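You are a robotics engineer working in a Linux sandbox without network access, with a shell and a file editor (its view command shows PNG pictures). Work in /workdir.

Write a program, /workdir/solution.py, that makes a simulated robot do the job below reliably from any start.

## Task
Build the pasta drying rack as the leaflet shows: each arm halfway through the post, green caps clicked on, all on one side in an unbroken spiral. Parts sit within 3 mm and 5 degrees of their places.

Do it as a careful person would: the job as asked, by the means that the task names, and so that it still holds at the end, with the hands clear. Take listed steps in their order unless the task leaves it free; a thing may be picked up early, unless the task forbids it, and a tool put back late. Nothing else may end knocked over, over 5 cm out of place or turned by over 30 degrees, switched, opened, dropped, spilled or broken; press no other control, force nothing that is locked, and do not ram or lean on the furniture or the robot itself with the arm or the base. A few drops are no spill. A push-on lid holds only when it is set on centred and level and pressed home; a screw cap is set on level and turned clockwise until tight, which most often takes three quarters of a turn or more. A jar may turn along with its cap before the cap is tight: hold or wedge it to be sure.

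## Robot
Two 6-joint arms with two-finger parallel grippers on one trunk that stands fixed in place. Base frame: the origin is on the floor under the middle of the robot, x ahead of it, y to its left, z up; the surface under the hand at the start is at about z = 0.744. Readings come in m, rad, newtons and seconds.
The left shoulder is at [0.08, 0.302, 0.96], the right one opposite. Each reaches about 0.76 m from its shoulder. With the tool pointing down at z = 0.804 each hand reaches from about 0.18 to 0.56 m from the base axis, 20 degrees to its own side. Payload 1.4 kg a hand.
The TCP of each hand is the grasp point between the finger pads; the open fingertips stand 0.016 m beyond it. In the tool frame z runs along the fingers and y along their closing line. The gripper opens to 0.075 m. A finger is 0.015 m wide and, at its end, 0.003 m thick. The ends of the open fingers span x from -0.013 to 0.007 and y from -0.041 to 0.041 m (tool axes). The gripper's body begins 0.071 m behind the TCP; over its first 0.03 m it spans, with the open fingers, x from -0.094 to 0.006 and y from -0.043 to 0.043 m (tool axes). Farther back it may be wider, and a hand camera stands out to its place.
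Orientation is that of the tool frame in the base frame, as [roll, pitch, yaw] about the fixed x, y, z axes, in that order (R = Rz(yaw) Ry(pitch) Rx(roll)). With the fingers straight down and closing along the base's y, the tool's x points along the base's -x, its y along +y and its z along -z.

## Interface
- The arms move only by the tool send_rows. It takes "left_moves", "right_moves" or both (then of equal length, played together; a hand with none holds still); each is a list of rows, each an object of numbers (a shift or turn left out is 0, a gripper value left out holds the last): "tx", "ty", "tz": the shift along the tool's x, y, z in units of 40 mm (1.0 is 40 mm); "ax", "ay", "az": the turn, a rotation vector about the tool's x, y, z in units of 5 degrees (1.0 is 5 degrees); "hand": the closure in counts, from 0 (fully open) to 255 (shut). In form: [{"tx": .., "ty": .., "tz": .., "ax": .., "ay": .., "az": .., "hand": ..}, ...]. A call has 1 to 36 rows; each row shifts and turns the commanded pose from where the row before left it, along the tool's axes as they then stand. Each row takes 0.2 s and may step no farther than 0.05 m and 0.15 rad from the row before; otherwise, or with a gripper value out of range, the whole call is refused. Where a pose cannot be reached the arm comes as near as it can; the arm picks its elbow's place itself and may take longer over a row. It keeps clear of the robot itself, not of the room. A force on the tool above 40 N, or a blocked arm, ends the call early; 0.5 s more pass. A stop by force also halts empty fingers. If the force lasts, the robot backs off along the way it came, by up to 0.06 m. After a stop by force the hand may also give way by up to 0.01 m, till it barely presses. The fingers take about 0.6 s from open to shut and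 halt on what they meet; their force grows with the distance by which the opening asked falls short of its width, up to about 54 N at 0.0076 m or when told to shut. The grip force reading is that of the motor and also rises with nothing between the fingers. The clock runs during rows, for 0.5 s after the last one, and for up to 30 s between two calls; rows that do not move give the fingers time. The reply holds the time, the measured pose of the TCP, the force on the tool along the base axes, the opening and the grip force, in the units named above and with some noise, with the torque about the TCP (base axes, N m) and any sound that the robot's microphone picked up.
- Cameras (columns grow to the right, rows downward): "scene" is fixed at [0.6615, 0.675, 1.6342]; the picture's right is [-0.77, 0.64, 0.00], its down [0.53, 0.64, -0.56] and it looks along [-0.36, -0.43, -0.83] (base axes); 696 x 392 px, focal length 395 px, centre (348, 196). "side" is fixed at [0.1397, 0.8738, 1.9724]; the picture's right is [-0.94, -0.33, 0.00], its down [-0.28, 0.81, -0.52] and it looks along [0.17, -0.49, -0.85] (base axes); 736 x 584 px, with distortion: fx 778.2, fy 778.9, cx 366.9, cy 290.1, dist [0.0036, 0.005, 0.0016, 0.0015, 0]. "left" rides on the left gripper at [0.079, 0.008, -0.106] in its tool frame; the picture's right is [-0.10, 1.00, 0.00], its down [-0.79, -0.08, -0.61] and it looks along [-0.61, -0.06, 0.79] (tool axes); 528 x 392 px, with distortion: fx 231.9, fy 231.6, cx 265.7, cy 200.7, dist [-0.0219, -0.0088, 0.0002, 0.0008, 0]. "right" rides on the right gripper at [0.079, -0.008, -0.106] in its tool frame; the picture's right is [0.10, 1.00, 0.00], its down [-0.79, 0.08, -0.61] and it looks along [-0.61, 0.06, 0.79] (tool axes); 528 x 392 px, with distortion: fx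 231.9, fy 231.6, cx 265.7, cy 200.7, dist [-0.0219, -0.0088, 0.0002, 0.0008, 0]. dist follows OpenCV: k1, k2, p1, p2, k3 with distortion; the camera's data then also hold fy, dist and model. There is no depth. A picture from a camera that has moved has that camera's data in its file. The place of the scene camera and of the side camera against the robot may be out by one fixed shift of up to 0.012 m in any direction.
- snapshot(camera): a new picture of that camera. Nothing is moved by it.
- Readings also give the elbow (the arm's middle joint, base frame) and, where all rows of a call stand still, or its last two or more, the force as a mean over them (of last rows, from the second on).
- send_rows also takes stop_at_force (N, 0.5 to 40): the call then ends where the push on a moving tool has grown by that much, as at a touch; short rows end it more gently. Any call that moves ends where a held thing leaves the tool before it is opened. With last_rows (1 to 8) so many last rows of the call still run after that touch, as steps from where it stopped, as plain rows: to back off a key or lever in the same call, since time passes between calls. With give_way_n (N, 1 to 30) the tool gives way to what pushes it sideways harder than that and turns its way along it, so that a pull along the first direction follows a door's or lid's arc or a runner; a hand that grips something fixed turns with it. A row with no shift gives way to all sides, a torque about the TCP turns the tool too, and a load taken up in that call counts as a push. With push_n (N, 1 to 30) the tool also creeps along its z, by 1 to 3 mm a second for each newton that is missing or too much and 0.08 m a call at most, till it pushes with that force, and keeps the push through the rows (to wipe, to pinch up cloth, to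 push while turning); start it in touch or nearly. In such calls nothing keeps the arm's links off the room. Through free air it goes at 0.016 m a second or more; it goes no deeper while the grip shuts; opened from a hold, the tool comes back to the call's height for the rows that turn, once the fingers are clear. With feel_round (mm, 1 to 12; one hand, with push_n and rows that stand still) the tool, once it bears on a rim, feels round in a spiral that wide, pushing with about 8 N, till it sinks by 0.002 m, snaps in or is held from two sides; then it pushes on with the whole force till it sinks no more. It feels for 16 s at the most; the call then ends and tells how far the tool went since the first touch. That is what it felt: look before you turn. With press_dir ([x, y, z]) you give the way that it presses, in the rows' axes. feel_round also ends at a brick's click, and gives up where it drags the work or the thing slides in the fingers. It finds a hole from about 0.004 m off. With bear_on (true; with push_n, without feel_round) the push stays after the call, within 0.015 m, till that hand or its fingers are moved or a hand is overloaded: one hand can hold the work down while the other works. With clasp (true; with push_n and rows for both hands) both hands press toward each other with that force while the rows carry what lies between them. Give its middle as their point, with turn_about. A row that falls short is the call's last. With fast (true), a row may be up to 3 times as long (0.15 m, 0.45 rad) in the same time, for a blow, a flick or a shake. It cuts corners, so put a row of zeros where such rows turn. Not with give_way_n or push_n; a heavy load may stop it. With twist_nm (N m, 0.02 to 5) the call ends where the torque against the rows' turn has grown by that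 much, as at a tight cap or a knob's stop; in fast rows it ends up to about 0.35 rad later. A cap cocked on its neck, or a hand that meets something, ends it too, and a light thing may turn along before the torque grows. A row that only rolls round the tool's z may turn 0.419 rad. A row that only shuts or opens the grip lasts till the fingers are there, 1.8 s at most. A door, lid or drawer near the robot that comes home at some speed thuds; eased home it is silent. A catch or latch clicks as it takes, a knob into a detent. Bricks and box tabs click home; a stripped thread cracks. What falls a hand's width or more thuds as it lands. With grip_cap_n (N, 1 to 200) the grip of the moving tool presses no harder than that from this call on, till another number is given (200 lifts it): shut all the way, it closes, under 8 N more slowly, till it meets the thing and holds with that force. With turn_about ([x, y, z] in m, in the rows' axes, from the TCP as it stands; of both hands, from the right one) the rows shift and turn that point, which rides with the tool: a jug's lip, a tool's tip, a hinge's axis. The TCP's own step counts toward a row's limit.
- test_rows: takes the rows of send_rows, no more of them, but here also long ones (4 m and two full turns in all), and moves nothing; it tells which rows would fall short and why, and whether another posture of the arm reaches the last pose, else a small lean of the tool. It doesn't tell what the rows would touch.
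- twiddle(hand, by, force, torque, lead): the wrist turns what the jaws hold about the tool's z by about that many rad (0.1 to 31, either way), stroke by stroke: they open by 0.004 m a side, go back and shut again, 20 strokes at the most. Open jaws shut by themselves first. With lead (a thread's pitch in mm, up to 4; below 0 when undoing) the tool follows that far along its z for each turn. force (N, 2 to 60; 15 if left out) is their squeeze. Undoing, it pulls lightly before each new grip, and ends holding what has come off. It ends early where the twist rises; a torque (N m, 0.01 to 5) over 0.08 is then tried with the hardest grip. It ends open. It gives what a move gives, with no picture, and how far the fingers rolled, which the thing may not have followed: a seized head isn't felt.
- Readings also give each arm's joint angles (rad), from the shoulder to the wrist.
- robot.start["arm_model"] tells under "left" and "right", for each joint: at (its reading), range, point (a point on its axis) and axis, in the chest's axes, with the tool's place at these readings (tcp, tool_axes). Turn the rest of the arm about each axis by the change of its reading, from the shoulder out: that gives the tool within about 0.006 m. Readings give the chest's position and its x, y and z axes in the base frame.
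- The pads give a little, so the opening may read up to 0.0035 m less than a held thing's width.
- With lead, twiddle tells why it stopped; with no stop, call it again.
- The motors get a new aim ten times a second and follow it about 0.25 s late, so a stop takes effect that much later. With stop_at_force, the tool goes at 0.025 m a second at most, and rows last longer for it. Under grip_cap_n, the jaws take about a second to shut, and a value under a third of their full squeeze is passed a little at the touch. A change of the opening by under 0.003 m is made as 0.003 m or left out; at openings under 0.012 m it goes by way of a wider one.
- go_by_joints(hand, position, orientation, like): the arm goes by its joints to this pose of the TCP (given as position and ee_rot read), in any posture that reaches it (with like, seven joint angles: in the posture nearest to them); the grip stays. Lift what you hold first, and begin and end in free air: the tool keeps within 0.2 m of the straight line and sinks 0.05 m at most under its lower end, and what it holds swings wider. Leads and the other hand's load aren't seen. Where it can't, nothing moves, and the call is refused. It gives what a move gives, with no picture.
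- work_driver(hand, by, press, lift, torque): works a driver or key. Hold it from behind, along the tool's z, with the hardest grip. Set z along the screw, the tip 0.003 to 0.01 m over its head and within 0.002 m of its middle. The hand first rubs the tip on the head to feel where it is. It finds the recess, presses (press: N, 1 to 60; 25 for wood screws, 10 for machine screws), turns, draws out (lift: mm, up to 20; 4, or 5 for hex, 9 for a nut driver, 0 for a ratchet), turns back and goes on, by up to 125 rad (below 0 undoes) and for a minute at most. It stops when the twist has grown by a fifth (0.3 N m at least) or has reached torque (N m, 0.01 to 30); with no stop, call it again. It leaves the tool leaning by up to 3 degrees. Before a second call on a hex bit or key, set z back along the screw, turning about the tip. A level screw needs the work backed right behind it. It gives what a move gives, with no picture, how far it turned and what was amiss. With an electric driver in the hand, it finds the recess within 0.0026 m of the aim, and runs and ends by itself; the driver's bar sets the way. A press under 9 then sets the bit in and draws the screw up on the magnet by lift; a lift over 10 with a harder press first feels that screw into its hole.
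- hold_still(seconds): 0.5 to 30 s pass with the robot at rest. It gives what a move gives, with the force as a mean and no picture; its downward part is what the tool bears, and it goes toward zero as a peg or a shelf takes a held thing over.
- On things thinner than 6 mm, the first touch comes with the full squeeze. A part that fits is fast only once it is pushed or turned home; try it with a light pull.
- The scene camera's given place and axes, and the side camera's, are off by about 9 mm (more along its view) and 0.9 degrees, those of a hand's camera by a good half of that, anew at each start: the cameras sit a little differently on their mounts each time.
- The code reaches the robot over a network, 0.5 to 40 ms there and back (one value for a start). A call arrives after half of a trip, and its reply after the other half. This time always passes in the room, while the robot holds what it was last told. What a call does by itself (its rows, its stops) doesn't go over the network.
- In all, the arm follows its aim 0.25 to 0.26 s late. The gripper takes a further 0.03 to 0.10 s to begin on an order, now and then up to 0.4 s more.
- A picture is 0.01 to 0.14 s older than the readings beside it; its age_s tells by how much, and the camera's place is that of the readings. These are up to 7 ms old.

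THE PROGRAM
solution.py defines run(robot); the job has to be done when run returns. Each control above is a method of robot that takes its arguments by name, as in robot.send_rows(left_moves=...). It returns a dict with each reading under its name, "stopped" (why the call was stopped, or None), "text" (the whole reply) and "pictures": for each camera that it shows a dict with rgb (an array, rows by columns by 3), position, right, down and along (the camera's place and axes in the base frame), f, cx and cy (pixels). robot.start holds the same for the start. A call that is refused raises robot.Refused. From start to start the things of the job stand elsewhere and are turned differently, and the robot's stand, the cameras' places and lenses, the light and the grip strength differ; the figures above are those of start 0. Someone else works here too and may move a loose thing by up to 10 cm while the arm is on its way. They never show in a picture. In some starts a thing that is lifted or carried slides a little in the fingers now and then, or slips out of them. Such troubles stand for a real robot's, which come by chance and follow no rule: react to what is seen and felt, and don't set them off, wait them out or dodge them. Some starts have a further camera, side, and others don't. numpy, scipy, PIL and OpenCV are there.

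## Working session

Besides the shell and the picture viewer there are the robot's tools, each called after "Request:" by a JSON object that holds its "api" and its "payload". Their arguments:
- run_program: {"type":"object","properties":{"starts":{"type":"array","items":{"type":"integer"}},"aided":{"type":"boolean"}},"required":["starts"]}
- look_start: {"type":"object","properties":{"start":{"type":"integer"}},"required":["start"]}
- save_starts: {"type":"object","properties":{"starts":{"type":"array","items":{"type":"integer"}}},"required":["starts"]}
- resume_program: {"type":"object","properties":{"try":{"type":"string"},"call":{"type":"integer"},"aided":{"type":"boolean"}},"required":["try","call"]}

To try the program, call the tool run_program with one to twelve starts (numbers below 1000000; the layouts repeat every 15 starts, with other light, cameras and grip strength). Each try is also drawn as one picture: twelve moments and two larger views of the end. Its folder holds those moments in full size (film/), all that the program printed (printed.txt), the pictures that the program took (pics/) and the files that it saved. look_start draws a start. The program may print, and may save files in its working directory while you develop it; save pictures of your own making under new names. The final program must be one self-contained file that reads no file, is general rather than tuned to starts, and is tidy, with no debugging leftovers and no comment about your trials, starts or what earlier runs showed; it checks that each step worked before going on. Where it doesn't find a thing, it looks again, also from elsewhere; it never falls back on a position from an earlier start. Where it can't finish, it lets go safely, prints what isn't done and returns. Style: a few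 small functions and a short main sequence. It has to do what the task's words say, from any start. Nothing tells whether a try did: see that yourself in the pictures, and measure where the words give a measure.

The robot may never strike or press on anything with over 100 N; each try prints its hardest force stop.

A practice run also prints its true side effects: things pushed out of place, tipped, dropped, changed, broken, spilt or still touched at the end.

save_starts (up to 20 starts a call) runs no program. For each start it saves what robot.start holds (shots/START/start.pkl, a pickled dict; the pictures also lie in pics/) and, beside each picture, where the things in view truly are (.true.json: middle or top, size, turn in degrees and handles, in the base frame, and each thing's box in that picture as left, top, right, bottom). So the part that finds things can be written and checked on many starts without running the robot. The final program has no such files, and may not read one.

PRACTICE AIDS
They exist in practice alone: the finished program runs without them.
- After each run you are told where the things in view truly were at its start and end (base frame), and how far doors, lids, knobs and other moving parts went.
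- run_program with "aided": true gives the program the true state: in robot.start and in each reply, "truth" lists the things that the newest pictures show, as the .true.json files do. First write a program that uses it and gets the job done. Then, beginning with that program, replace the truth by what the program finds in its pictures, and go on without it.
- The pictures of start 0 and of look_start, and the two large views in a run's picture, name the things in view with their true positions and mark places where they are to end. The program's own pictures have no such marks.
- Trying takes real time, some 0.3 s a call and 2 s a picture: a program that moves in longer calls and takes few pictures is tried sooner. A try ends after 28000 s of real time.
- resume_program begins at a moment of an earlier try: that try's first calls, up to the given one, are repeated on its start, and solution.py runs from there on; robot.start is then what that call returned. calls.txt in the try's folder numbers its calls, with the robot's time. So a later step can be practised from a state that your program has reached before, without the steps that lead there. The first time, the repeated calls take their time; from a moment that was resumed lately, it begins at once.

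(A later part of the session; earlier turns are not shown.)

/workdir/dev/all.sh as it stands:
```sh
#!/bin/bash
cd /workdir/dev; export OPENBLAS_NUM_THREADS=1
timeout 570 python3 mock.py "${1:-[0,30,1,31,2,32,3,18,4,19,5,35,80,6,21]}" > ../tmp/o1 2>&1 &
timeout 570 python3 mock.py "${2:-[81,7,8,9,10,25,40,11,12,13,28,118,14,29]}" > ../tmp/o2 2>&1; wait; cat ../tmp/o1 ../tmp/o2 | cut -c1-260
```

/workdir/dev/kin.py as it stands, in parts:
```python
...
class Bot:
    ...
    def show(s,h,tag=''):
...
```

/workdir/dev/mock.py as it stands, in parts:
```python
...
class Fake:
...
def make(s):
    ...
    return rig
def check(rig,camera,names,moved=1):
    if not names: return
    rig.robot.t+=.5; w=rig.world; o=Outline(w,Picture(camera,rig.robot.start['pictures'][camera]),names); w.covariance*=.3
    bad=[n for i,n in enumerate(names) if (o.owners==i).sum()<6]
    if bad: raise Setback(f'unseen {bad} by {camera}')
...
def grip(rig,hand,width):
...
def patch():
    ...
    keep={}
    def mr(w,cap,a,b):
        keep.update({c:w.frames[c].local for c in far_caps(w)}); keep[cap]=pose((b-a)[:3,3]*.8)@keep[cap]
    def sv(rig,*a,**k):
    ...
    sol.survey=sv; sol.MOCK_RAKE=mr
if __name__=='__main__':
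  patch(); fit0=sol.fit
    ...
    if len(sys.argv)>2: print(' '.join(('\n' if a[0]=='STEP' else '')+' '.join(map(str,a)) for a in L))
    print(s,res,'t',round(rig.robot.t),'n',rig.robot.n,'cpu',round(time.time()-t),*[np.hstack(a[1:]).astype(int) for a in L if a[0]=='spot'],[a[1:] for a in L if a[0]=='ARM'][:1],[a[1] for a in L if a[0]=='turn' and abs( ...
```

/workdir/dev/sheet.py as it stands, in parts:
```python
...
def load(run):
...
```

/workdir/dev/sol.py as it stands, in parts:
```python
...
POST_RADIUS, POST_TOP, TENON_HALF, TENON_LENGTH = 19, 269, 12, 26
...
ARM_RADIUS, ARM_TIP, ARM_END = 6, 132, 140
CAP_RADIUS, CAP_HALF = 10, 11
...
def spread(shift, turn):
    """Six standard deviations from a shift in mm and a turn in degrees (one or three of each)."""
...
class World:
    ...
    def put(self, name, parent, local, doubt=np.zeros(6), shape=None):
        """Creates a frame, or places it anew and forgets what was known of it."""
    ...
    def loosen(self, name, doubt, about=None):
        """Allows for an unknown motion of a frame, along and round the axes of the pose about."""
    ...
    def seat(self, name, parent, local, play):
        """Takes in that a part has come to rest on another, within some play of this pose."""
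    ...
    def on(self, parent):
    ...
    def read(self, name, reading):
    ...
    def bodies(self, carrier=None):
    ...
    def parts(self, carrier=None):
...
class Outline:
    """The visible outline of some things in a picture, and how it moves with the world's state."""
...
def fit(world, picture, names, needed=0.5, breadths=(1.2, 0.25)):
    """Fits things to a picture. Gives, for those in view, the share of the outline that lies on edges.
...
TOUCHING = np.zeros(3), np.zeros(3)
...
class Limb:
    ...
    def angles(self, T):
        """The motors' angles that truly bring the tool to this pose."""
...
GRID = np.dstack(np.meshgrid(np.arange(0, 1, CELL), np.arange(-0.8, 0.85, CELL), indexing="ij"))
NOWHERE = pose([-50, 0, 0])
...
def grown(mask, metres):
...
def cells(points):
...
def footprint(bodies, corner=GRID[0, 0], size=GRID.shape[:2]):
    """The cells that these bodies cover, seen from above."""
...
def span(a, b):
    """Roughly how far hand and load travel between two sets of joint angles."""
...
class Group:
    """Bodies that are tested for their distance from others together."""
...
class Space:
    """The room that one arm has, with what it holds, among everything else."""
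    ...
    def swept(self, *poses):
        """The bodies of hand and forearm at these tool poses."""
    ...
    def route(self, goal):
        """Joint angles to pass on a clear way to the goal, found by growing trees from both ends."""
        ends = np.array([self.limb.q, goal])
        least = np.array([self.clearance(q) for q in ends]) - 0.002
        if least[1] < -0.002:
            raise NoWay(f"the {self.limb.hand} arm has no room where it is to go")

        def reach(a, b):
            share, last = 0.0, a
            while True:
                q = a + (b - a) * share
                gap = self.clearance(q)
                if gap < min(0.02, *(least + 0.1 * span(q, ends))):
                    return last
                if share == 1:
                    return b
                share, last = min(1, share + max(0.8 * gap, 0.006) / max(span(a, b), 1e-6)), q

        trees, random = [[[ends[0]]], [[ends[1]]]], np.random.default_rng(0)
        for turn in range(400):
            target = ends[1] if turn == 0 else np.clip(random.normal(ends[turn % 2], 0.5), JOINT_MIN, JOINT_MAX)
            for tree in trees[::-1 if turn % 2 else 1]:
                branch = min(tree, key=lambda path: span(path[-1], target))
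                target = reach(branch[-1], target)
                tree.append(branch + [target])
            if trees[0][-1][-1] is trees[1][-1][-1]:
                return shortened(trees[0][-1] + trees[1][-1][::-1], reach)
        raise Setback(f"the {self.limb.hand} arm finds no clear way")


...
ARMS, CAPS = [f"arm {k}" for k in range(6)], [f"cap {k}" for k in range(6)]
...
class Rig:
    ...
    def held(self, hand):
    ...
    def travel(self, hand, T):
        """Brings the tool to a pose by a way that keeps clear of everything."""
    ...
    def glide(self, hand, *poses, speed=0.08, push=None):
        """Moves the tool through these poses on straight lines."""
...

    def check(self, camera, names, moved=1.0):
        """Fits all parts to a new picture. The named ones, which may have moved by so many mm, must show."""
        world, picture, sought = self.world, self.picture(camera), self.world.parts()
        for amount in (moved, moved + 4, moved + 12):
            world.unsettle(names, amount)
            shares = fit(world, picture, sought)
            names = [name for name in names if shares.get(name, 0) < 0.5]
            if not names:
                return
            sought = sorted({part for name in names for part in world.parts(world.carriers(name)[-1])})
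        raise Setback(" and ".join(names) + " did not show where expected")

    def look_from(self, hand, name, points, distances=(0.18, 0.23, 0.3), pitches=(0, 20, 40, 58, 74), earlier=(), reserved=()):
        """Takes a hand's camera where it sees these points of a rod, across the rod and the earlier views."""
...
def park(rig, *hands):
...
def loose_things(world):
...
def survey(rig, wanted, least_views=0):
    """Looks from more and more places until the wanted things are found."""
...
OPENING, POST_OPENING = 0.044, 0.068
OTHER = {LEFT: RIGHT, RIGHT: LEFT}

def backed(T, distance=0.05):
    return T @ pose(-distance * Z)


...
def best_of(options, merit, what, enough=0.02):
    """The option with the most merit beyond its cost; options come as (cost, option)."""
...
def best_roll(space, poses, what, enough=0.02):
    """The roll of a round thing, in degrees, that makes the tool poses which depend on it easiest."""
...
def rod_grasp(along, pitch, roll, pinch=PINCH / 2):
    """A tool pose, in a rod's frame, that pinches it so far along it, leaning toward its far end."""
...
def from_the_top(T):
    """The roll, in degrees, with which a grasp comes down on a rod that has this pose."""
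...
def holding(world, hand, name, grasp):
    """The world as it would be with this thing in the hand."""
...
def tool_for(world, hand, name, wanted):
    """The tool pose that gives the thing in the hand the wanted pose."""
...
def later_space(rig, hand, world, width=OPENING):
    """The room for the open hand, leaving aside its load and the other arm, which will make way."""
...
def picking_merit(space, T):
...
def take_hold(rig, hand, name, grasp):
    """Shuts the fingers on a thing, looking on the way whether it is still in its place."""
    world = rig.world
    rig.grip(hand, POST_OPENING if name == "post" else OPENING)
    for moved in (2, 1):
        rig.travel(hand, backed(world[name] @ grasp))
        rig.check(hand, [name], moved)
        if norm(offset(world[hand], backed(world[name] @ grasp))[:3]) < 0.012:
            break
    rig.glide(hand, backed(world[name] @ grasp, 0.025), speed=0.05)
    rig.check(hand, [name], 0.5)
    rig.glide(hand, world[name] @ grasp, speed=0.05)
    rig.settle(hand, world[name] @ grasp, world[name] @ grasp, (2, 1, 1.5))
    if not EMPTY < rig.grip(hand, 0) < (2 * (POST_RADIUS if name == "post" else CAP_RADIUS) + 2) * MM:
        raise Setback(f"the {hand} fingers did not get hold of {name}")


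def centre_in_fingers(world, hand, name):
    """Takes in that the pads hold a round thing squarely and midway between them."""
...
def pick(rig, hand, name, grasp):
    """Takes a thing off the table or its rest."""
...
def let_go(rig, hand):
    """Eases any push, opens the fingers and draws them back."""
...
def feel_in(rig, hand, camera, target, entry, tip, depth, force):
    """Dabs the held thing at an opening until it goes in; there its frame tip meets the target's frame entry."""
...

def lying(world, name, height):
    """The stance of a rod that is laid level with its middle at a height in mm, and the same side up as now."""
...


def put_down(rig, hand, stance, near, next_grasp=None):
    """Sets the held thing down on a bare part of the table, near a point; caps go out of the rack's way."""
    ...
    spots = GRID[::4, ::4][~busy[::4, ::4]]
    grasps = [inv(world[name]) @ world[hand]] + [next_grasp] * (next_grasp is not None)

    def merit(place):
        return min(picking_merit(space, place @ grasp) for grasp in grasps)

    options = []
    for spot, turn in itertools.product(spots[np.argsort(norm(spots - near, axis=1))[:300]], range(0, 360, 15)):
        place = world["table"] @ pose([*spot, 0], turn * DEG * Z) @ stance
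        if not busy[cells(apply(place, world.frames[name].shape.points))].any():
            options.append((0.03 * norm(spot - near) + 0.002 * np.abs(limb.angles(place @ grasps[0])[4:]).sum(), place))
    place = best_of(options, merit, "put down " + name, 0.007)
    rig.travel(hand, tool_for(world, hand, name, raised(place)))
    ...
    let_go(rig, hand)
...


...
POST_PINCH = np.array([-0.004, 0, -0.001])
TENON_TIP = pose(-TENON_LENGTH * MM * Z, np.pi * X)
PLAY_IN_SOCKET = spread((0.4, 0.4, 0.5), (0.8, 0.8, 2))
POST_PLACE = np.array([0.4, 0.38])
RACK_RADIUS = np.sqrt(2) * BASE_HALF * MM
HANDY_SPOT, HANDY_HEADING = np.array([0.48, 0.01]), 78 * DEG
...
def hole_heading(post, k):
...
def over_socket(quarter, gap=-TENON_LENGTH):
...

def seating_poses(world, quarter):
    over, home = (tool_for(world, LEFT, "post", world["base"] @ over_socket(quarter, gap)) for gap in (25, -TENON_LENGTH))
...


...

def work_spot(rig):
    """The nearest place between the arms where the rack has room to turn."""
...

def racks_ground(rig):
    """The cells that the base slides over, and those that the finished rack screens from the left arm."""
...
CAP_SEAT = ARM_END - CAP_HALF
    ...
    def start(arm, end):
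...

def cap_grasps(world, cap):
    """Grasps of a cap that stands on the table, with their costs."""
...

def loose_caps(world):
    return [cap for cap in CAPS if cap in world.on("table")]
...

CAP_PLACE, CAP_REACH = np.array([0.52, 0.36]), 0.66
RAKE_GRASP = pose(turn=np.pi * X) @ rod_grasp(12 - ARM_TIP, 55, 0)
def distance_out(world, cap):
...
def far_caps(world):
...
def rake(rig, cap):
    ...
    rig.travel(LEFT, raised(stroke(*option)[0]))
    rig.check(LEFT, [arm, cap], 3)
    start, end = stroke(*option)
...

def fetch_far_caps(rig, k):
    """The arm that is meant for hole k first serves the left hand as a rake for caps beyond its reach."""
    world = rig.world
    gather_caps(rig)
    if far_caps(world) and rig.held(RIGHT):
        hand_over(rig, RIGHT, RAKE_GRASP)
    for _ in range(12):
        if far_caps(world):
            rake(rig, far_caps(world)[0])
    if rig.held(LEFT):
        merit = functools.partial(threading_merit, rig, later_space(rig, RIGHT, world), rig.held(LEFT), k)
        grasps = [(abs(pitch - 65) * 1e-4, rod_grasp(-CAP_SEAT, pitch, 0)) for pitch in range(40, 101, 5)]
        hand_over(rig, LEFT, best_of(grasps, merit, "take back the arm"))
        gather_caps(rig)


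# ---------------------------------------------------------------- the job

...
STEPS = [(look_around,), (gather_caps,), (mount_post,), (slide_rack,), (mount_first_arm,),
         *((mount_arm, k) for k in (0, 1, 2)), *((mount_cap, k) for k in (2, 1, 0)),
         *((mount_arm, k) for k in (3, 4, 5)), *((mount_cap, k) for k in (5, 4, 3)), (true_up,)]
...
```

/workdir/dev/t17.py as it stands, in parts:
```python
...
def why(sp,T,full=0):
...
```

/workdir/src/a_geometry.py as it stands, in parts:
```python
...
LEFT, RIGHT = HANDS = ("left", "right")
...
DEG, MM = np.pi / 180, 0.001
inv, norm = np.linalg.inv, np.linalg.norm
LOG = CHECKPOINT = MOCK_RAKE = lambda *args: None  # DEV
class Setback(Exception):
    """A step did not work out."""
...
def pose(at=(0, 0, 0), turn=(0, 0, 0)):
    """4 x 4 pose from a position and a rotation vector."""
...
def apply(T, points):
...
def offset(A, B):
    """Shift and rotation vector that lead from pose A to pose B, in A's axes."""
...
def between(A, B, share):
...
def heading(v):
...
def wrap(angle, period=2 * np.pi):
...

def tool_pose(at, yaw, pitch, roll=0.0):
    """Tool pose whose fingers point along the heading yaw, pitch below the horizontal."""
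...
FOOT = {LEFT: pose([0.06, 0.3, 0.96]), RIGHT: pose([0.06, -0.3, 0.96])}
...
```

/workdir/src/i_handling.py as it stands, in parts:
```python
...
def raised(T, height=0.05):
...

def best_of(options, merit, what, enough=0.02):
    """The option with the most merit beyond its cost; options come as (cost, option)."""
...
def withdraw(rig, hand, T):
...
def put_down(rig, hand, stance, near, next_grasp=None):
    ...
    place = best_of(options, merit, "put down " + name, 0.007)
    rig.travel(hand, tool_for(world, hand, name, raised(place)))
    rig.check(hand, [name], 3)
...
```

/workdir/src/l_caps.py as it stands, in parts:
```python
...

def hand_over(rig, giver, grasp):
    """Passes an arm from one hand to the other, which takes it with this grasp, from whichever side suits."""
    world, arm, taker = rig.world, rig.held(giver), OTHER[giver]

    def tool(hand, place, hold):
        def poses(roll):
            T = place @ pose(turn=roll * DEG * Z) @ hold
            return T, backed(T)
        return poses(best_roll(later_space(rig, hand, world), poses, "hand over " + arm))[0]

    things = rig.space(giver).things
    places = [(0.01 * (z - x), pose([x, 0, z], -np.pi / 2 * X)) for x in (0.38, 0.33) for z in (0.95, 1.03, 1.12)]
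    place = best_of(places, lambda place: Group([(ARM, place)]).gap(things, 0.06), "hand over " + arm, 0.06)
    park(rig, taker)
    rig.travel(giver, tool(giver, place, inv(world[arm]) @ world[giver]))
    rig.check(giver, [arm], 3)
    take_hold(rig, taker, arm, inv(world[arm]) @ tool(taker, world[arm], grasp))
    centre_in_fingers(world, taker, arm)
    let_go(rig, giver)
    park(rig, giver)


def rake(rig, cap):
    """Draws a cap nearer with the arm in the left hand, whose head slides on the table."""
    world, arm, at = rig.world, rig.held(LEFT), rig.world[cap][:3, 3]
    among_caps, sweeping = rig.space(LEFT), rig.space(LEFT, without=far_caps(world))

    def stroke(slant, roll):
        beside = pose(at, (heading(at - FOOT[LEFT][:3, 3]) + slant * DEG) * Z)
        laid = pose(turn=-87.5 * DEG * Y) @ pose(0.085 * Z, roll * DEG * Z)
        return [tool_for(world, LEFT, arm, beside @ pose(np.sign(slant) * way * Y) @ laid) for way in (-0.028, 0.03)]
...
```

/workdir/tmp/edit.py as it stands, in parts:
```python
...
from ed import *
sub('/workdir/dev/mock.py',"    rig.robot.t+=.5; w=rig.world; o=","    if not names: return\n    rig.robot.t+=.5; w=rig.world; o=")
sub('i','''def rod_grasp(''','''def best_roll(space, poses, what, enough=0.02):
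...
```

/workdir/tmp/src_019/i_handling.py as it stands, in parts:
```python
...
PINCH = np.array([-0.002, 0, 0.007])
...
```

```bash
cd /workdir && dev/e <<'E'
sub('g','''    def check(self, camera, names, moved=1.0):
        """Fits all parts to a new picture. The named ones, which may have moved by so many mm, must show."""
        world, picture, sought = self.world, self.picture(camera), self.world.parts()
''','''    def check(self, camera, names, moved=1.0, if_in_view=False):
        """Fits all parts to a new picture. The named ones, which may have moved by so many mm, must show."""
        world, picture, sought = self.world, self.picture(camera), self.world.parts()
        if if_in_view:
            names = [name for name in names if len(Outline(world, picture, [name]).pixels) >= 10]
''')
sub('i','rig.check(hand, [name], moved)','rig.check(hand, [name], moved, if_in_view=True)')
sub('i','rig.check(hand, [name], 0.5)','rig.check(hand, [name], 0.5, if_in_view=True)')
sub('l','rig.check(LEFT, [arm, cap], 3)','rig.check(LEFT, [arm, cap], 3, if_in_view=True)')
sub('/workdir/dev/mock.py',"def check(rig,camera,names,moved=1):\n    if not names: return","def check(rig,camera,names,moved=1,if_in_view=0):\n    if not names or if_in_view: return")
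E
cd dev; cat > t27.py <<'E'
"""run the mock until NoWay, then show the terrain and the limiting constraints: t27.py START"""
from t17 import *
import collections
def plan_view(rig,f='../tmp/a.png'):
    w=rig.world; im=np.zeros((*GRID.shape[:2],3),np.uint8); im[rig.terrain.bare]=(120,70,30); im[...,2]=np.clip(rig.terrain.height*1500,0,255)
    if rig.spot is not None: im[racks_ground(rig),1]=110
    im[footprint(w.bodies('table').values())]=(255,255,255); im=cv2.resize(im[::-1,::-1],None,fx=3,fy=3,interpolation=0); cv2.imwrite(f,im); return im
if __name__=='__main__':
  patch(); ims=[]; fit0=sol.fit; m0=Space.merit; b0=sol.best_of; rec=[]
  def merit(sp,*P): rec.append((sp,P)); return m0(sp,*P)
  def bo(*a,**k): rec.clear(); return b0(*a,**k)
  Space.merit=merit; sol.best_of=bo
  for s in eval(sys.argv[1]):
    sol.fit=fit0; rig=make(s); sol.fit=lambda *a,**k:0
    try:
        for step,*a in sol.STEPS[:int(sys.argv[2])]: step(rig,*a)
    except Setback as e:
        print(s,e,len(rec)); c=collections.defaultdict(list)
        for sp,P in rec[::max(1,len(rec)//600)]:
            ys=[why(sp,T,1) for T in P]; y=next((y for y in ys if y[0]=='J'),None) or min(ys,key=lambda y:y[1]); c[y[0],y[2]].append(y[1])
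        print({k:(len(v),max(v)) for k,v in c.items()})
    ims.append(plan_view(rig))
  cv2.imwrite('../tmp/a.png',np.hstack(ims))
E
python3 t27.py "[5,28]" 5
```

```text
5 no way to rake in cap 3 1584
{('J', 3): (456, 0), ('J', 2): (129, 0), ('g', ''): (81, 9), ('t', ('l3', 'CAP', 8)): (1, -17), ('t', ('f2', 'CAP', 6)): (15, 7), ('J', 1): (3, 0), ('t', ('l2', 'CAP', 9)): (1, -17), ('t', ('PALM', 'CAP', 5)): (1, -19), ('t', ('PALM', 'CAP', 4)): (6, 6), ('t', ('ARM', 'CAP', 6)): (4, 4), ('t', ('f1', 'CAP', 6)): (1, 2), ('t', ('f2', 'CAP', 4)): (15, 8), ('t', ('PALM', 'POST', 1)): (1, -14), ('t', ('f1', 'BASE', 0)): (28, -9), ('t', ('l3', 'POST_REST', 2)): (1, -19), ('t', ('ARM', 'BASE', 0)): (2, -11), ('J', 5): (16, 0), ('t', ('PALM', 'POST_REST', 2)): (7, 1), ('t', ('ARM', 'CAP', 4)): (11, 9), ('t', ('f2', 'BASE', 0)): (12, -6), ('t', ('f1', 'POST_REST', 2)): (1, -5)}
28 no way to put down post 402
{('J', 5): (136, 0), ('J', 2): (248, 0), ('J', 3): (18, 0)}
```

View /workdir/tmp/a.png

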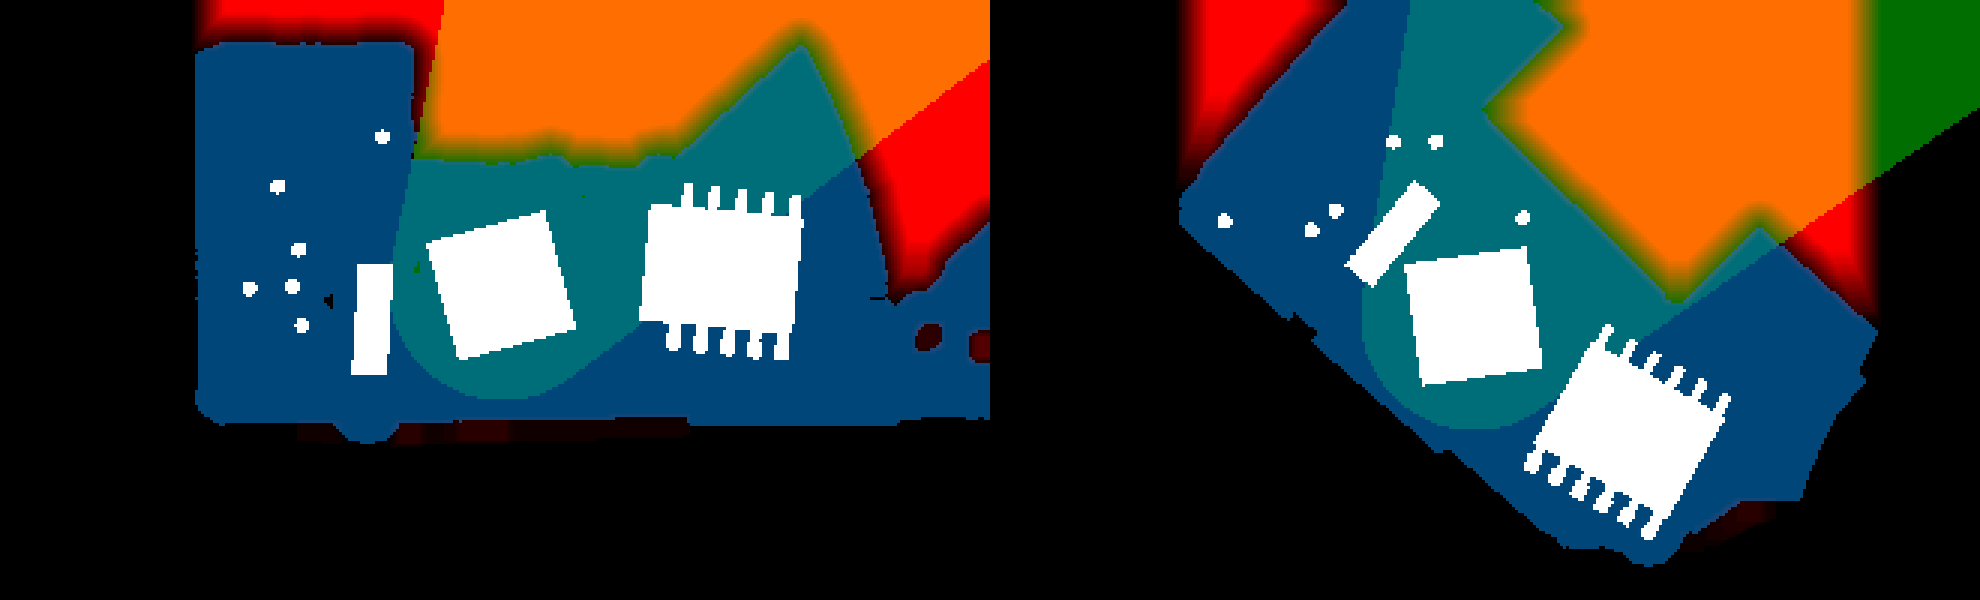

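```bash
cd /workdir/dev && python3 - <<'E'
import pickle,cv2,numpy as np
ims=[]
for s in (5,80,28,81):
    st=pickle.load(open(f'../shots/{s}/start.pkl','rb')); im=np.array(st['pictures']['side']['rgb'],np.uint8)[...,::-1]; ims.append(cv2.resize(im[60:520,0:480],None,fx=1,fy=1))
cv2.imwrite('../tmp/a.png',np.hstack(ims))
E
```

```text
(no output)
```

View /workdir/tmp/a.png

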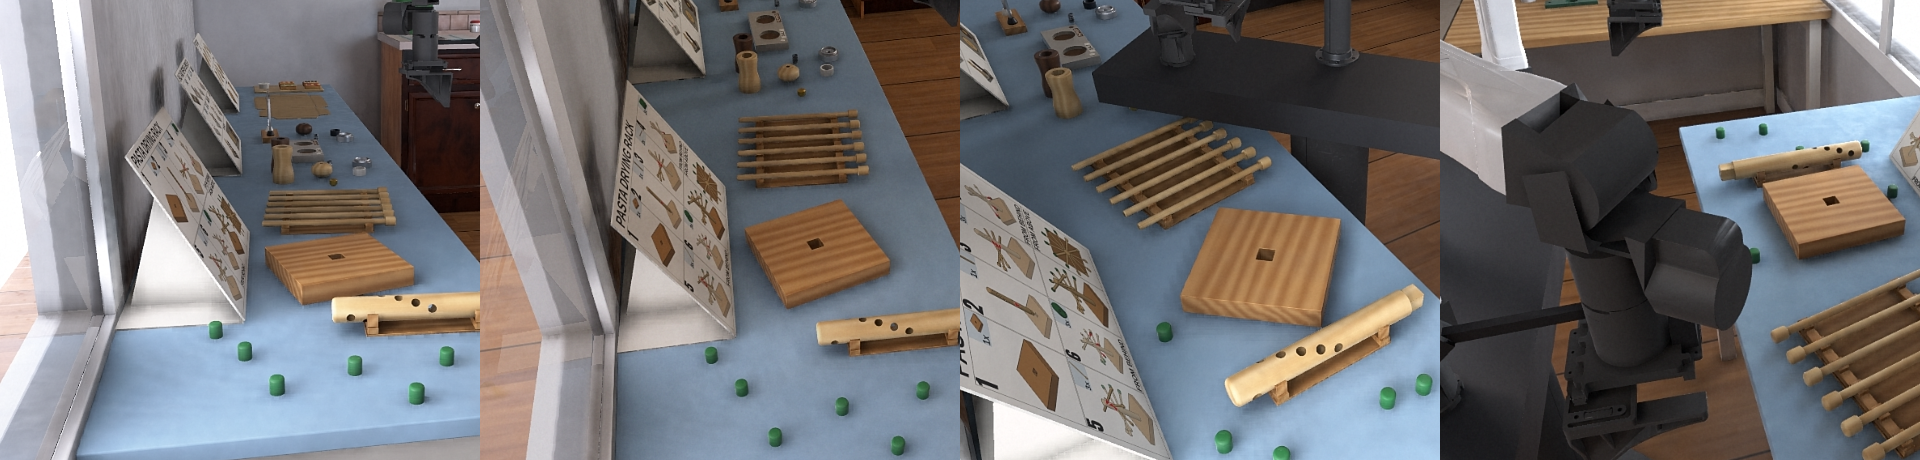

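```bash
cd /workdir && dev/e <<'E'
s=open('/workdir/src/l_caps.py').read(); i=s.index('def hand_over'); j=s.index('def rake('); open('/workdir/src/l_caps.py','w').write(s[:i]+s[j:])
sub('l','pose(0.085 * Z, roll','pose(0.104 * Z, roll')
cut('i','def lying(','def put_down','''def hand_over(rig, giver, grasp):
    """Passes a rod from one hand to the other, which takes it with this grasp, from whichever side suits."""
    world, name, taker = rig.world, rig.held(giver), OTHER[giver]
    shape, grasps = world.frames[name].shape, {giver: inv(world[name]) @ world[giver], taker: grasp}

    def tool(space, place):
        def poses(roll):
            T = place @ pose(turn=roll * DEG * Z) @ grasps[space.limb.hand]
            return T, backed(T)
        return poses(best_roll(space, poses, "hand over " + name))[0]

    across = pose(turn=np.sign(grasps[RIGHT][2, 3] - grasps[LEFT][2, 3]) * np.pi / 2 * X)
    across = across @ pose(-(grasps[LEFT][2, 3] + grasps[RIGHT][2, 3]) / 2 * Z)
    places = [(0.01 * (z - x), pose([x, 0, z]) @ across) for x in (0.38, 0.33) for z in (0.95, 1.03, 1.12)]
    park(rig, taker)
    space = rig.space(giver, width=opening(name))
    place = best_of(places, lambda place: Group([(shape, place)]).gap(space.things, 0.06), "hand over " + name, 0.06)
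    rig.travel(giver, tool(space, place))
    rig.check(giver, [name], 3)
    take_hold(rig, taker, name, inv(world[name]) @ tool(rig.space(taker, width=opening(name)), world[name]))
    centre_in_fingers(world, taker, name)
    let_go(rig, giver)
    park(rig, giver)


''')
sub('i','''def backed(''','''def opening(name):
    return POST_OPENING if name == "post" else OPENING


def backed(''')
sub('i','rig.grip(hand, POST_OPENING if name == "post" else OPENING)','rig.grip(hand, opening(name))')
sub('i','def put_down(rig, hand, stance, near, next_grasp=None):','def put_down(rig, hand, stance, near):')
sub('i','''    grasps = [inv(world[name]) @ world[hand]] + [next_grasp] * (next_grasp is not None)

    def merit(place):
        return min(picking_merit(space, place @ grasp) for grasp in grasps)

    options = []
''','''    grasp, options = inv(world[name]) @ world[hand], []
''')
sub('i','place @ grasps[0]','place @ grasp')
sub('i','best_of(options, merit, "put down " + name, 0.007)','best_of(options, lambda place: picking_merit(space, place @ grasp), "put down " + name, 0.007)')
sub('j','POST_PLACE = np.array([0.4, 0.38])\n','')
cut('j','def seating_poses','def work_spot','''def seating_poses(world, grasp, quarter):
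    over, home = (world["base"] @ over_socket(quarter, gap) @ grasp for gap in (25, -TENON_LENGTH))
    return over, home, backed(home)


def seating_merit(rig, hand, grasp):
    room = later_space(rig, hand, holding(rig.world, hand, "post", grasp), POST_OPENING)
    return max(room.merit(*seating_poses(rig.world, grasp, quarter)) for quarter in range(4))


def take_post(rig):
    """Takes the post, if it can be done with a grasp that can also seat it."""
    world, spaces = rig.world, {hand: rig.space(hand, width=POST_OPENING) for hand in HANDS}

    def merit_now(option):
        return picking_merit(spaces[option[0]], world["post"] @ option[1])

    def merit(option):
        return merit_now(option) > 0 and min(merit_now(option), seating_merit(rig, *option) - 0.004)

    options = [((abs(along - 140) + abs(pitch - 95) + 50 * (hand == RIGHT)) * 1e-4,
                (hand, rod_grasp(along, pitch, from_the_top(world["post"]), POST_PINCH)))
               for hand in HANDS for along in (100, 115, 130, 145, 160) for pitch in range(45, 121, 5)]
    world.loosen("post", spread(0, 3 * Z))
    try:
        hand, grasp = best_of(options, merit, "take the post", 0.012)
    except NoWay:
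        hand, grasp = best_of(options, merit_now, "take the post", 0.012)
    pick(rig, hand, "post", grasp)


def seat_post(rig, hand):
    world, room, watcher = rig.world, later_space(rig, hand, rig.world, POST_OPENING), OTHER[hand]
    grasp = inv(world["post"]) @ world[hand]
    quarters = [(0.005 * abs(wrap(hole_heading(world["base"] @ over_socket(quarter), 0) - HANDY_HEADING, np.pi)), quarter)
                for quarter in range(4)]
    quarter = best_of(quarters, lambda quarter: room.merit(*seating_poses(world, grasp, quarter)), "seat the post", 0.03)

    def tool(gap):
        return tool_for(world, hand, "post", world["base"] @ over_socket(quarter, gap))

    rig.travel(hand, tool(25))
    rig.check(hand, ["post"], 4)
    eyes, way = [], rig.space(hand).swept(*seating_poses(world, grasp, quarter))
    for gap in (10, 6):
        eyes = [rig.look_from(watcher, "post", [TENON_TIP[:3, 3]], pitches=(22, 35, 50), earlier=eyes, reserved=way)]
        rig.check(watcher, ["base", "post"], 0.3)
        rig.glide(hand, tool(gap))
    feel_in(rig, hand, watcher, "base", over_socket(quarter, 0) @ TENON_TIP, TENON_TIP, depth=3, force=2.5)
    for force in (0, 10, 0):
        rig.glide(hand, tool(-TENON_LENGTH), speed=0.04, push=(apply(world[hand], POST_PINCH), -force * Z))
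    quarter += 2 * (not -35 * DEG < hole_heading(world["post"], 0) < 145 * DEG)
    world.put("post", "base", over_socket(quarter), PLAY_IN_SOCKET)
    world.seat("post", "base", over_socket(quarter), PLAY_IN_SOCKET)
    let_go(rig, hand)
    world.loosen("post", spread(4 * Z, 0))
    fit(world, rig.picture(watcher), ["base", "post"])
    LOG('post miss', offset(over_socket(quarter), world.frames["post"].local) / spread(1, 1))  # DEV


def mount_post(rig):
    """Seats the post; a hand that cannot do so with the grasp that it has passes it to the other."""
    world = rig.world
    if "post" in world.on("table"):
        take_post(rig)
    for _ in range(3):
        hand = world.frames["post"].parent
        if hand in HANDS:
            grasp = inv(world["post"]) @ world[hand]
            if seating_merit(rig, hand, grasp) > 0.004:
                seat_post(rig, hand)
            else:
                hand_over(rig, hand, rod_grasp(*((125, 92) if grasp[2, 3] > 0.18 else (240, 115)), 0, POST_PINCH))
    if "post" not in world.on("base"):
        raise Setback("the post is not in the base")
    park(rig, RIGHT)


''')
sub('/workdir/dev/mock.py',"'moved',","'over',sum('hand over' in str(a) for a in L)//3,'moved',")
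E
dev/all.sh "[18,4,5,80,12]" "[21,81,25,28]"
```

```text
flipped 18 OK t 822 n 399 cpu 31 [520  15  39 225] [(0, 38)] [39, -120, -83, 40] ('rake', (50, 200), 757) ('rake', (-70, 110), 722) ('rake', (-70, 110), 678) over 2 moved 0 low []
4 step 4 no way to rake in cap 1 @mount_first_arm>mount_arm>fetch_far_caps>rake t 142 n 74 cpu 13 [495  70   4 220] [(0, 108)] [] ('rake', (-45, 150), 716) over 1 moved 2 low []
5 OK t 875 n 424 cpu 36 [520  10  44 256] [(0, 120)] [-73, 40, -130, -84, 40] ('rake', (-60, 120), 714) ('rake', (-70, 140), 674) over 2 moved 1 low [('rake in cap 3', 6)]
flipped 80 OK t 948 n 452 cpu 39 [515  -9  19 200] [(0, 120)] [-73, 40, -130, -83, 40] ('rake', (-70, 110), 720) ('rake', (-70, 110), 677) ('rake', (-65, 110), 772) ('rake', (-70, 110), 730) ('rake', (-45, 120), 687) over 2 moved 2 low []
12 OK t 848 n 418 cpu 34 [490 -29  12 149] [(0, 83)] [-36, 40, -130, -74, 40] over 1 moved 2 low []
21 OK t 871 n 433 cpu 38 [520  15  14 210] [(0, 113)] [-66, 40, -130, -83, 40] ('rake', (-70, 120), 675) over 2 moved 2 low [('move cap 4', 4)]
81 step 2 the right arm finds no clear way @mount_post>hand_over>take_hold>travel>route t 61 n 35 cpu 10 [515  30  38 138] [] [] over 1 moved 2 low []
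25 OK t 887 n 451 cpu 44 [515  -9  41 195] [(0, 104)] [-57, 40, -130, -83, 40] over 1 moved 5 low []
28 step 4 no way to rake in cap 1 @mount_first_arm>mount_arm>fetch_far_caps>rake t 128 n 57 cpu 13 [470  40  21 214] [(0, 113)] [] ('rake', (-50, 120), 667) ('rake', (-70, 100), 712) over 2 moved 0 low [('rake in cap 4', 5)]
```

```bash
cd /workdir/dev && python3 - <<'E'
s=open('t27.py').read()
s=s.replace("        print({k:","""        if 'clear way' in str(e):
            tb=e.__traceback__
            while tb.tb_next: tb=tb.tb_next
            L=tb.tb_frame.f_locals; print(L['ends'],L['least'],[why(L['self'],L['self'].limb.poses(q)[-1],1) for q in np.linspace(*L['ends'],12)],[round(max(span(p[-1],t[0][0]) for p in t),3) for t in L['trees']])
        print([(c,(rig.world[c][:2,3]*1e3).round(),round(distance_out(rig.world,c)*1e3)) for c in far_caps(rig.world)])
        print({k:""")
open('t27.py','w').write(s)
E
python3 t27.py "[4,81,28]" 5
```

```text
4 no way to rake in cap 1 1584
[('cap 1', array([743., 323.]), 684)]
{('J', 3): (500, 0), ('J', 2): (84, 0), ('g', ''): (112, 11), ('t', ('PALM', 'BASE', 0)): (3, -17), ('t', ('PALM', 'CAP', 6)): (7, 9), ('t', ('CAMERA', 'POST', 1)): (7, -12), ('t', ('f1', 'BASE', 0)): (8, -8), ('t', ('PALM', 'POST', 1)): (3, -10), ('t', ('CAMERA', 'BASE', 0)): (4, -9), ('t', ('f2', 'CAP', 6)): (20, 9), ('t', ('ARM', 'BASE', 0)): (7, -4), ('t', ('f2', 'BASE', 0)): (8, -6), ('J', 5): (4, 0), ('t', ('l2', 'POST', 1)): (2, -11), ('t', ('ARM', 'POST_REST', 2)): (21, -5), ('t', ('f2', 'CAP', 8)): (1, -9), ('t', ('PALM', 'CAP', 8)): (1, -10)}
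81 the right arm finds no clear way 36
[[-0.348 -0.163  0.058  1.423 -0.018 -0.007]
 [ 0.691 -0.023  1.409 -1.237 -0.26   1.678]] [0.038 0.016] [('t', 40, ('PALM', 'BASE', 0)), ('t', 40, ('PALM', 'BASE', 0)), ('t', 40, ('PALM', 'BASE', 0)), ('t', 40, ('PALM', 'BASE', 0)), ('t', 40, ('PALM', 'BASE', 0)), ('t', 40, ('PALM', 'BASE', 0)), ('t', 40, ('PALM', 'POST', 1)), ('t', 35, ('CAMERA', 'POST', 1)), ('t', 33, ('f1', 'POST', 1)), ('t', 8, ('f1', 'POST', 1)), ('t', 3, ('f1', 'POST', 1)), ('t', 18, ('f1', 'POST', 1))] [np.float64(0.928), np.float64(0.036)]
[('cap 4', array([750., 142.]), 708)]
{('r', ('PALM', 'f2', 6)): (1, 9), ('r', ('f1', 'PALM', 4)): (1, 15), ('r', ('CAMERA', 'PALM', 4)): (6, -1), ('J', 3): (26, 0), ('r', ('CAMERA', 'l3', 3)): (2, -11)}
28 no way to rake in cap 1 1584
[('cap 1', array([715., 167.]), 669), ('cap 2', array([761., 104.]), 728)]
{('J', 3): (510, 0), ('J', 2): (73, 0), ('g', ''): (65, 10), ('t', ('l2', 'POST', 1)): (6, -15), ('t', ('l3', 'POST', 1)): (32, -12), ('t', ('PALM', 'BASE', 0)): (6, -17), ('t', ('PALM', 'POST', 1)): (16, -18), ('t', ('l2', 'BASE', 0)): (2, -25), ('t', ('l3', 'BASE', 0)): (1, -31), ('t', ('f1', 'BASE', 0)): (35, -17), ('t', ('f1', 'POST', 1)): (1, -18), ('t', ('ARM', 'CAP', 7)): (40, 10), ('J', 5): (4, 0), ('t', ('f2', 'BASE', 0)): (1, -17)}
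```

View /workdir/tmp/a.png

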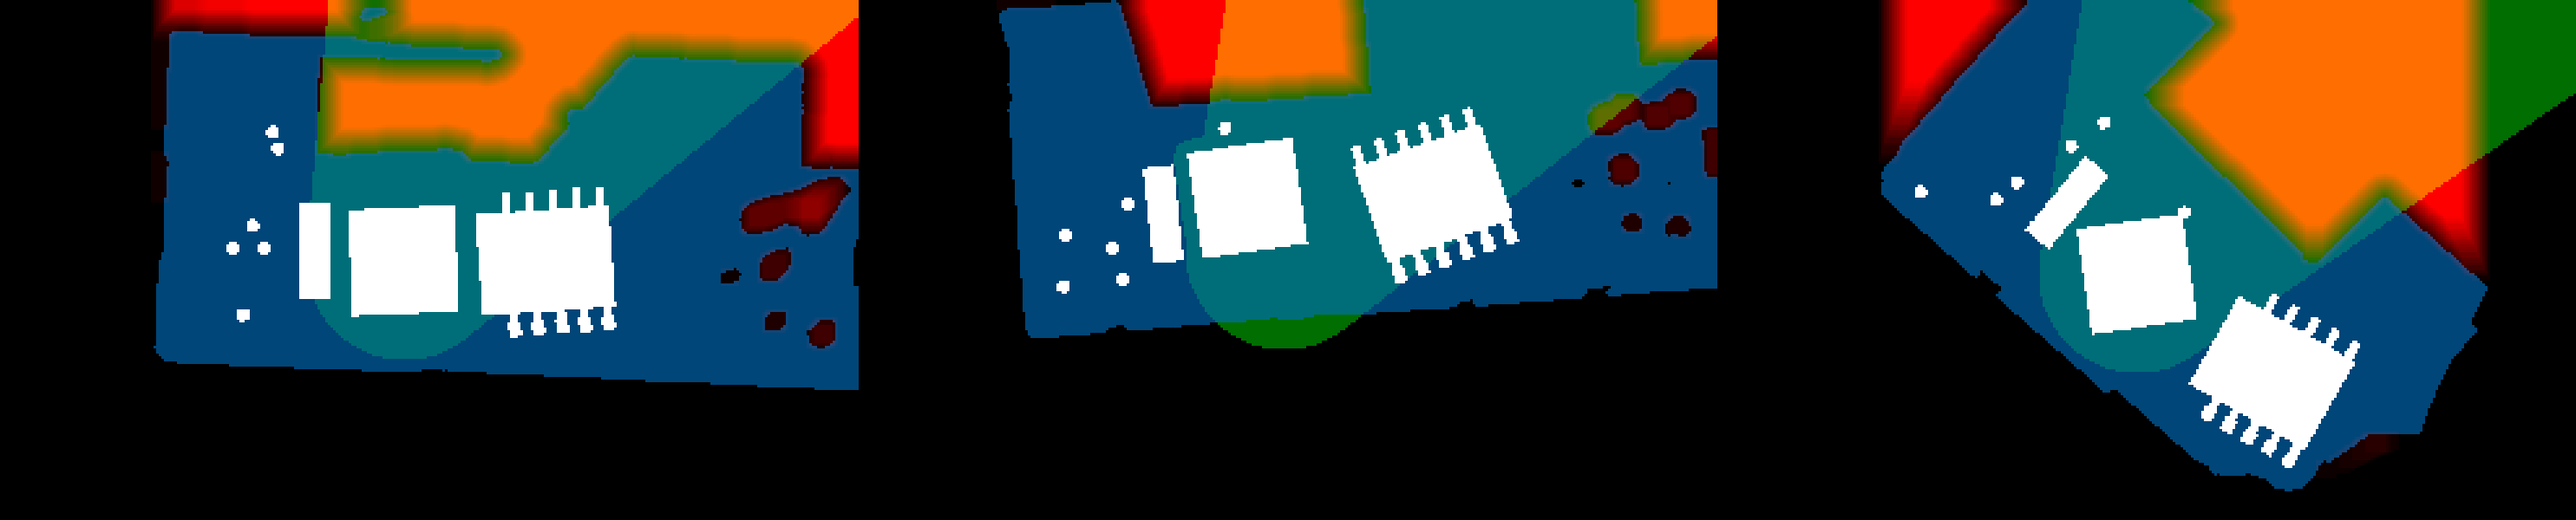

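```bash
cd /workdir && dev/e <<'E'
sub('f','least + 0.1 * span','least + 0.06 * span')
sub('f','''        for turn in range(400):
''','''        for tree, end in zip(trees, ends):
            T = self.limb.poses(end)[-1]
            tree += [[end, reach(end, self.limb.angles(out))] for out in (backed(T), raised(T), raised(backed(T)))]
        for turn in range(600):
''')
s=open('/workdir/src/i_handling.py').read(); i=s.index('def backed('); j=s.index('def best_of'); open('/workdir/src/i_handling.py','w').write(s[:i]+s[j:])
sub('a','def tool_pose(',s[i:j]+'def tool_pose(')
cut('i','def put_down','    rig.travel(hand, tool_for(world, hand, name, raised(place)))','''def bare_places(rig, name, stance, near, barred=False):
    """Poses, with their costs, in which a thing can rest on a bare part of the table near a point."""
    world = rig.world
    busy = grown(footprint(world.bodies("table").values()) | ~rig.terrain.bare, 0.025) | barred
    spots = GRID[::4, ::4][~busy[::4, ::4]]
    places = [(0.03 * norm(spot - near), world["table"] @ pose([*spot, 0], turn * DEG * Z) @ stance)
              for spot in spots[np.argsort(norm(spots - near, axis=1))[:300]] for turn in range(0, 360, 15)]
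    return [(cost, T) for cost, T in places if not busy[cells(apply(T, world.frames[name].shape.points))].any()]


def put_down(rig, hand, places):
    """Sets the held thing down in the best of these places."""
    world, limb, name = rig.world, rig.limbs[hand], rig.held(hand)
    space, grasp = rig.space(hand, width=opening(name), without=[name]), inv(world[name]) @ world[hand]
    places = [(cost + 0.002 * np.abs(limb.angles(place @ grasp)[4:]).sum(), place) for cost, place in places]
    place = best_of(places, lambda place: picking_merit(space, place @ grasp), "put down " + name, 0.007)
''')
cut('l','def cap_grasps','def loose_caps','''def cap_grasps(world, cap, hand=LEFT):
    """Grasps of a cap that stands on the table, with their costs."""
    at = world[cap][:3, 3]
    yaw = heading(at - FOOT[hand][:3, 3])
    return [(abs(pitch - 70) * 1e-4 + abs(aside) * 4e-5,
             inv(world[cap]) @ tool_pose(at + 0.001 * Z, yaw + aside * DEG, pitch * DEG) @ pose(-PINCH))
            for pitch in (110, 95, 80, 70, 60, 50, 44, 38) for aside in (0, -25, 25, -50, 50, -75, 75)]


''')
cut('l','CAP_PLACE, CAP_REACH =','def fetch_far_caps','''CAP_PLACE, CAP_REACH = np.array([0.52, 0.36]), 0.65
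STANDING = pose(CAP_HALF * MM * Z)
RAKE_GRASP = pose(turn=np.pi * X) @ rod_grasp(12 - ARM_TIP, 55, 0)


def awkward_caps(rig):
    """The caps that are far out or in the rack's way, nearest first."""
    distances = {cap: norm(rig.world[cap][:2, 3] - FOOT[LEFT][:2, 3]) for cap in loose_caps(rig.world)}
    return [cap for cap in sorted(distances, key=distances.get)
            if distances[cap] > CAP_REACH or racks_ground(rig)[cells(rig.world[cap][:3, 3])]]


def moving_grasp(rig, hand, cap):
    """A grasp with which this hand can take a cap, if there is one."""
    space = later_space(rig, hand, rig.world)
    with contextlib.suppress(NoWay):
        return best_of(cap_grasps(rig.world, cap, hand), lambda grasp: 2 * picking_merit(space, rig.world[cap] @ grasp),
                       "move " + cap, 0.015)
    return None


def gather_caps(rig):
    """Sets awkward caps down in handy places; those that only the right hand can take go by way of the base."""
    world = rig.world
    for cap in [*world.on(LEFT), *world.on(RIGHT), *awkward_caps(rig)]:
        for hand in (LEFT, RIGHT, LEFT):
            if cap in awkward_caps(rig) and not rig.held(hand) and (grasp := moving_grasp(rig, hand, cap)) is not None:
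                park(rig, OTHER[hand])
                pick(rig, hand, cap, grasp)
            if rig.held(LEFT) in CAPS:
                put_down(rig, LEFT, bare_places(rig, rig.held(LEFT), STANDING, CAP_PLACE, racks_ground(rig)))
            if rig.held(RIGHT) in CAPS:
                put_down(rig, RIGHT, [(0, world["base"] @ pose(0.065 * side, turn * DEG * Z) @ STANDING)
                                      for side in [max((X, Y, -X, -Y), key=lambda side: side @ world["base"][1, :3])]
                                      for turn in range(0, 360, 15)])


def rake(rig, cap):
    """Draws a cap nearer with the arm in the left hand, whose head slides on the table."""
    world, arm, at = rig.world, rig.held(LEFT), rig.world[cap][:3, 3]
    whole, sweeping, hand_alone = rig.space(LEFT), rig.space(LEFT, without=CAPS), rig.space(LEFT, without=[arm])

    def stroke(slant, roll, length):
        beside = pose(at, (heading(at - FOOT[LEFT][:3, 3]) + slant * DEG) * Z)
        laid = pose(turn=-87.5 * DEG * Y) @ pose(0.104 * Z, roll * DEG * Z)
        return [tool_for(world, LEFT, arm, beside @ pose(np.sign(slant) * way * MM * Y) @ laid)
                for way in (-28, length - ARM_RADIUS - CAP_RADIUS)]

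    def merit(option):
        start, end = (raised(T, 0.01) for T in stroke(*option))
        return min(whole.merit(raised(start), start), sweeping.merit(end, raised(end)), hand_alone.merit(end))

    options = [((90 - abs(slant)) * 1e-4 + (50 - length) * 3e-4, (slant, roll, length)) for length in (50, 35, 20)
               for slant in range(-70, 71, 5) if abs(slant) >= 20 for roll in range(0, 360, 10)]
    option = best_of(options, merit, "rake in " + cap, 0.008)
    LOG('rake', option, at[:2] // MM)  # DEV
    rig.travel(LEFT, raised(stroke(*option)[0]))
    rig.check(LEFT, [arm, cap], 3, if_in_view=True)
    start, end = stroke(*option)
    rig.glide(LEFT, raised(start, 0.025))
    rig.glide(LEFT, raised(start, -0.002), raised(end, -0.002), speed=0.025, push=TOUCHING)
    withdraw(rig, LEFT, raised(between(start, end, 0.8)))
    MOCK_RAKE(rig, cap, start, end)  # DEV
    for name in awkward_caps(rig):
        world.put(name, "table", NOWHERE)
    survey(rig, loose_things(world))


''')
cut('l','def fetch_far_caps','','''def fetch_far_caps(rig, k):
    """The arm that is meant for hole k first serves the left hand as a rake for caps beyond its reach."""
    for _ in range(4):
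        gather_caps(rig)
        if awkward_caps(rig) and rig.held(RIGHT):
            hand_over(rig, RIGHT, RAKE_GRASP)
        if rig.held(LEFT):
            for index in range(12):
                beyond = [cap for cap in awkward_caps(rig) if moving_grasp(rig, LEFT, cap) is None]
                if beyond:
                    with contextlib.suppress(NoWay):
                        rake(rig, beyond[index % len(beyond)])
            merit = functools.partial(threading_merit, rig, later_space(rig, RIGHT, rig.world), rig.held(LEFT), k)
            grasps = [(abs(pitch - 65) * 1e-4, rod_grasp(-CAP_SEAT, pitch, 0)) for pitch in range(40, 101, 5)]
            hand_over(rig, LEFT, best_of(grasps, merit, "take back the arm"))
    gather_caps(rig)
''')
sub('/workdir/dev/mock.py',"def mr(w,cap,a,b):\n        keep.update({c:w.frames[c].local for c in far_caps(w)})","def mr(rig,cap,a,b):\n        keep.update({c:rig.world.frames[c].local for c in awkward_caps(rig)})")
sub('/workdir/dev/t27.py',",round(distance_out(rig.world,c)*1e3)) for c in far_caps(rig.world)",") for c in awkward_caps(rig)")
E
dev/all.sh "[18,4,5,80,12]" "[21,81,25,28,31]"
```

```text
flipped 18 OK t 825 n 407 cpu 41 [520  15  39 225] [(0, 38)] [39, -120, -83, 40] ('rake', (50, 200, 50), array([815., 335.])) ('rake', (-70, 110, 50), array([776., 365.])) over 2 moved 1 low []
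4 OK t 942 n 474 cpu 51 [495  70   4 220] [(0, 108)] [-61, 40, -130, -93, -9, -9, 40, 8] ('rake', (-45, 150, 50), array([773., 358.])) over 2 moved 4 low []
5 OK t 879 n 432 cpu 45 [520  10  44 256] [(0, 120)] [-73, 40, -130, -84, 40] ('rake', (-70, 120, 50), array([768., 209.])) over 2 moved 2 low []
flipped 80 OK t 932 n 455 cpu 50 [515  -9  19 200] [(0, 120)] [-73, 40, -130, -83, 40] ('rake', (-70, 110, 50), array([777., 234.])) ('rake', (-65, 110, 50), array([818., 160.])) ('rake', (-70, 110, 50), array([770., 147.])) over 2 moved 3 low []
12 OK t 866 n 429 cpu 46 [490 -29  12 149] [(0, 83)] [-36, 40, -130, -74, 40] over 1 moved 3 low []
```

```bash
cd /workdir/dev && cat ../tmp/o2; timeout -s INT 40 python3 mock.py "[21]" 2>&1 | grep -v '^    ' | tail -14 | cut -c1-200
```

```text
Traceback (most recent call last):
  File "/workdir/dev/mock.py", line 62, in <module>
  File "/workdir/dev/sol.py", line 1992, in mount_first_arm
  File "/workdir/dev/sol.py", line 1985, in mount_arm
  File "/workdir/dev/sol.py", line 1961, in fetch_far_caps
  File "/workdir/dev/sol.py", line 1936, in rake
  File "/workdir/dev/sol.py", line 1238, in best_of
  File "/workdir/dev/sol.py", line 1932, in merit
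  File "/workdir/dev/sol.py", line 917, in merit
  File "/workdir/dev/sol.py", line 668, in angles
  File "/workdir/dev/sol.py", line 107, in joints
  File "/workdir/dev/sol.py", line 34, in pose
KeyboardInterrupt
```

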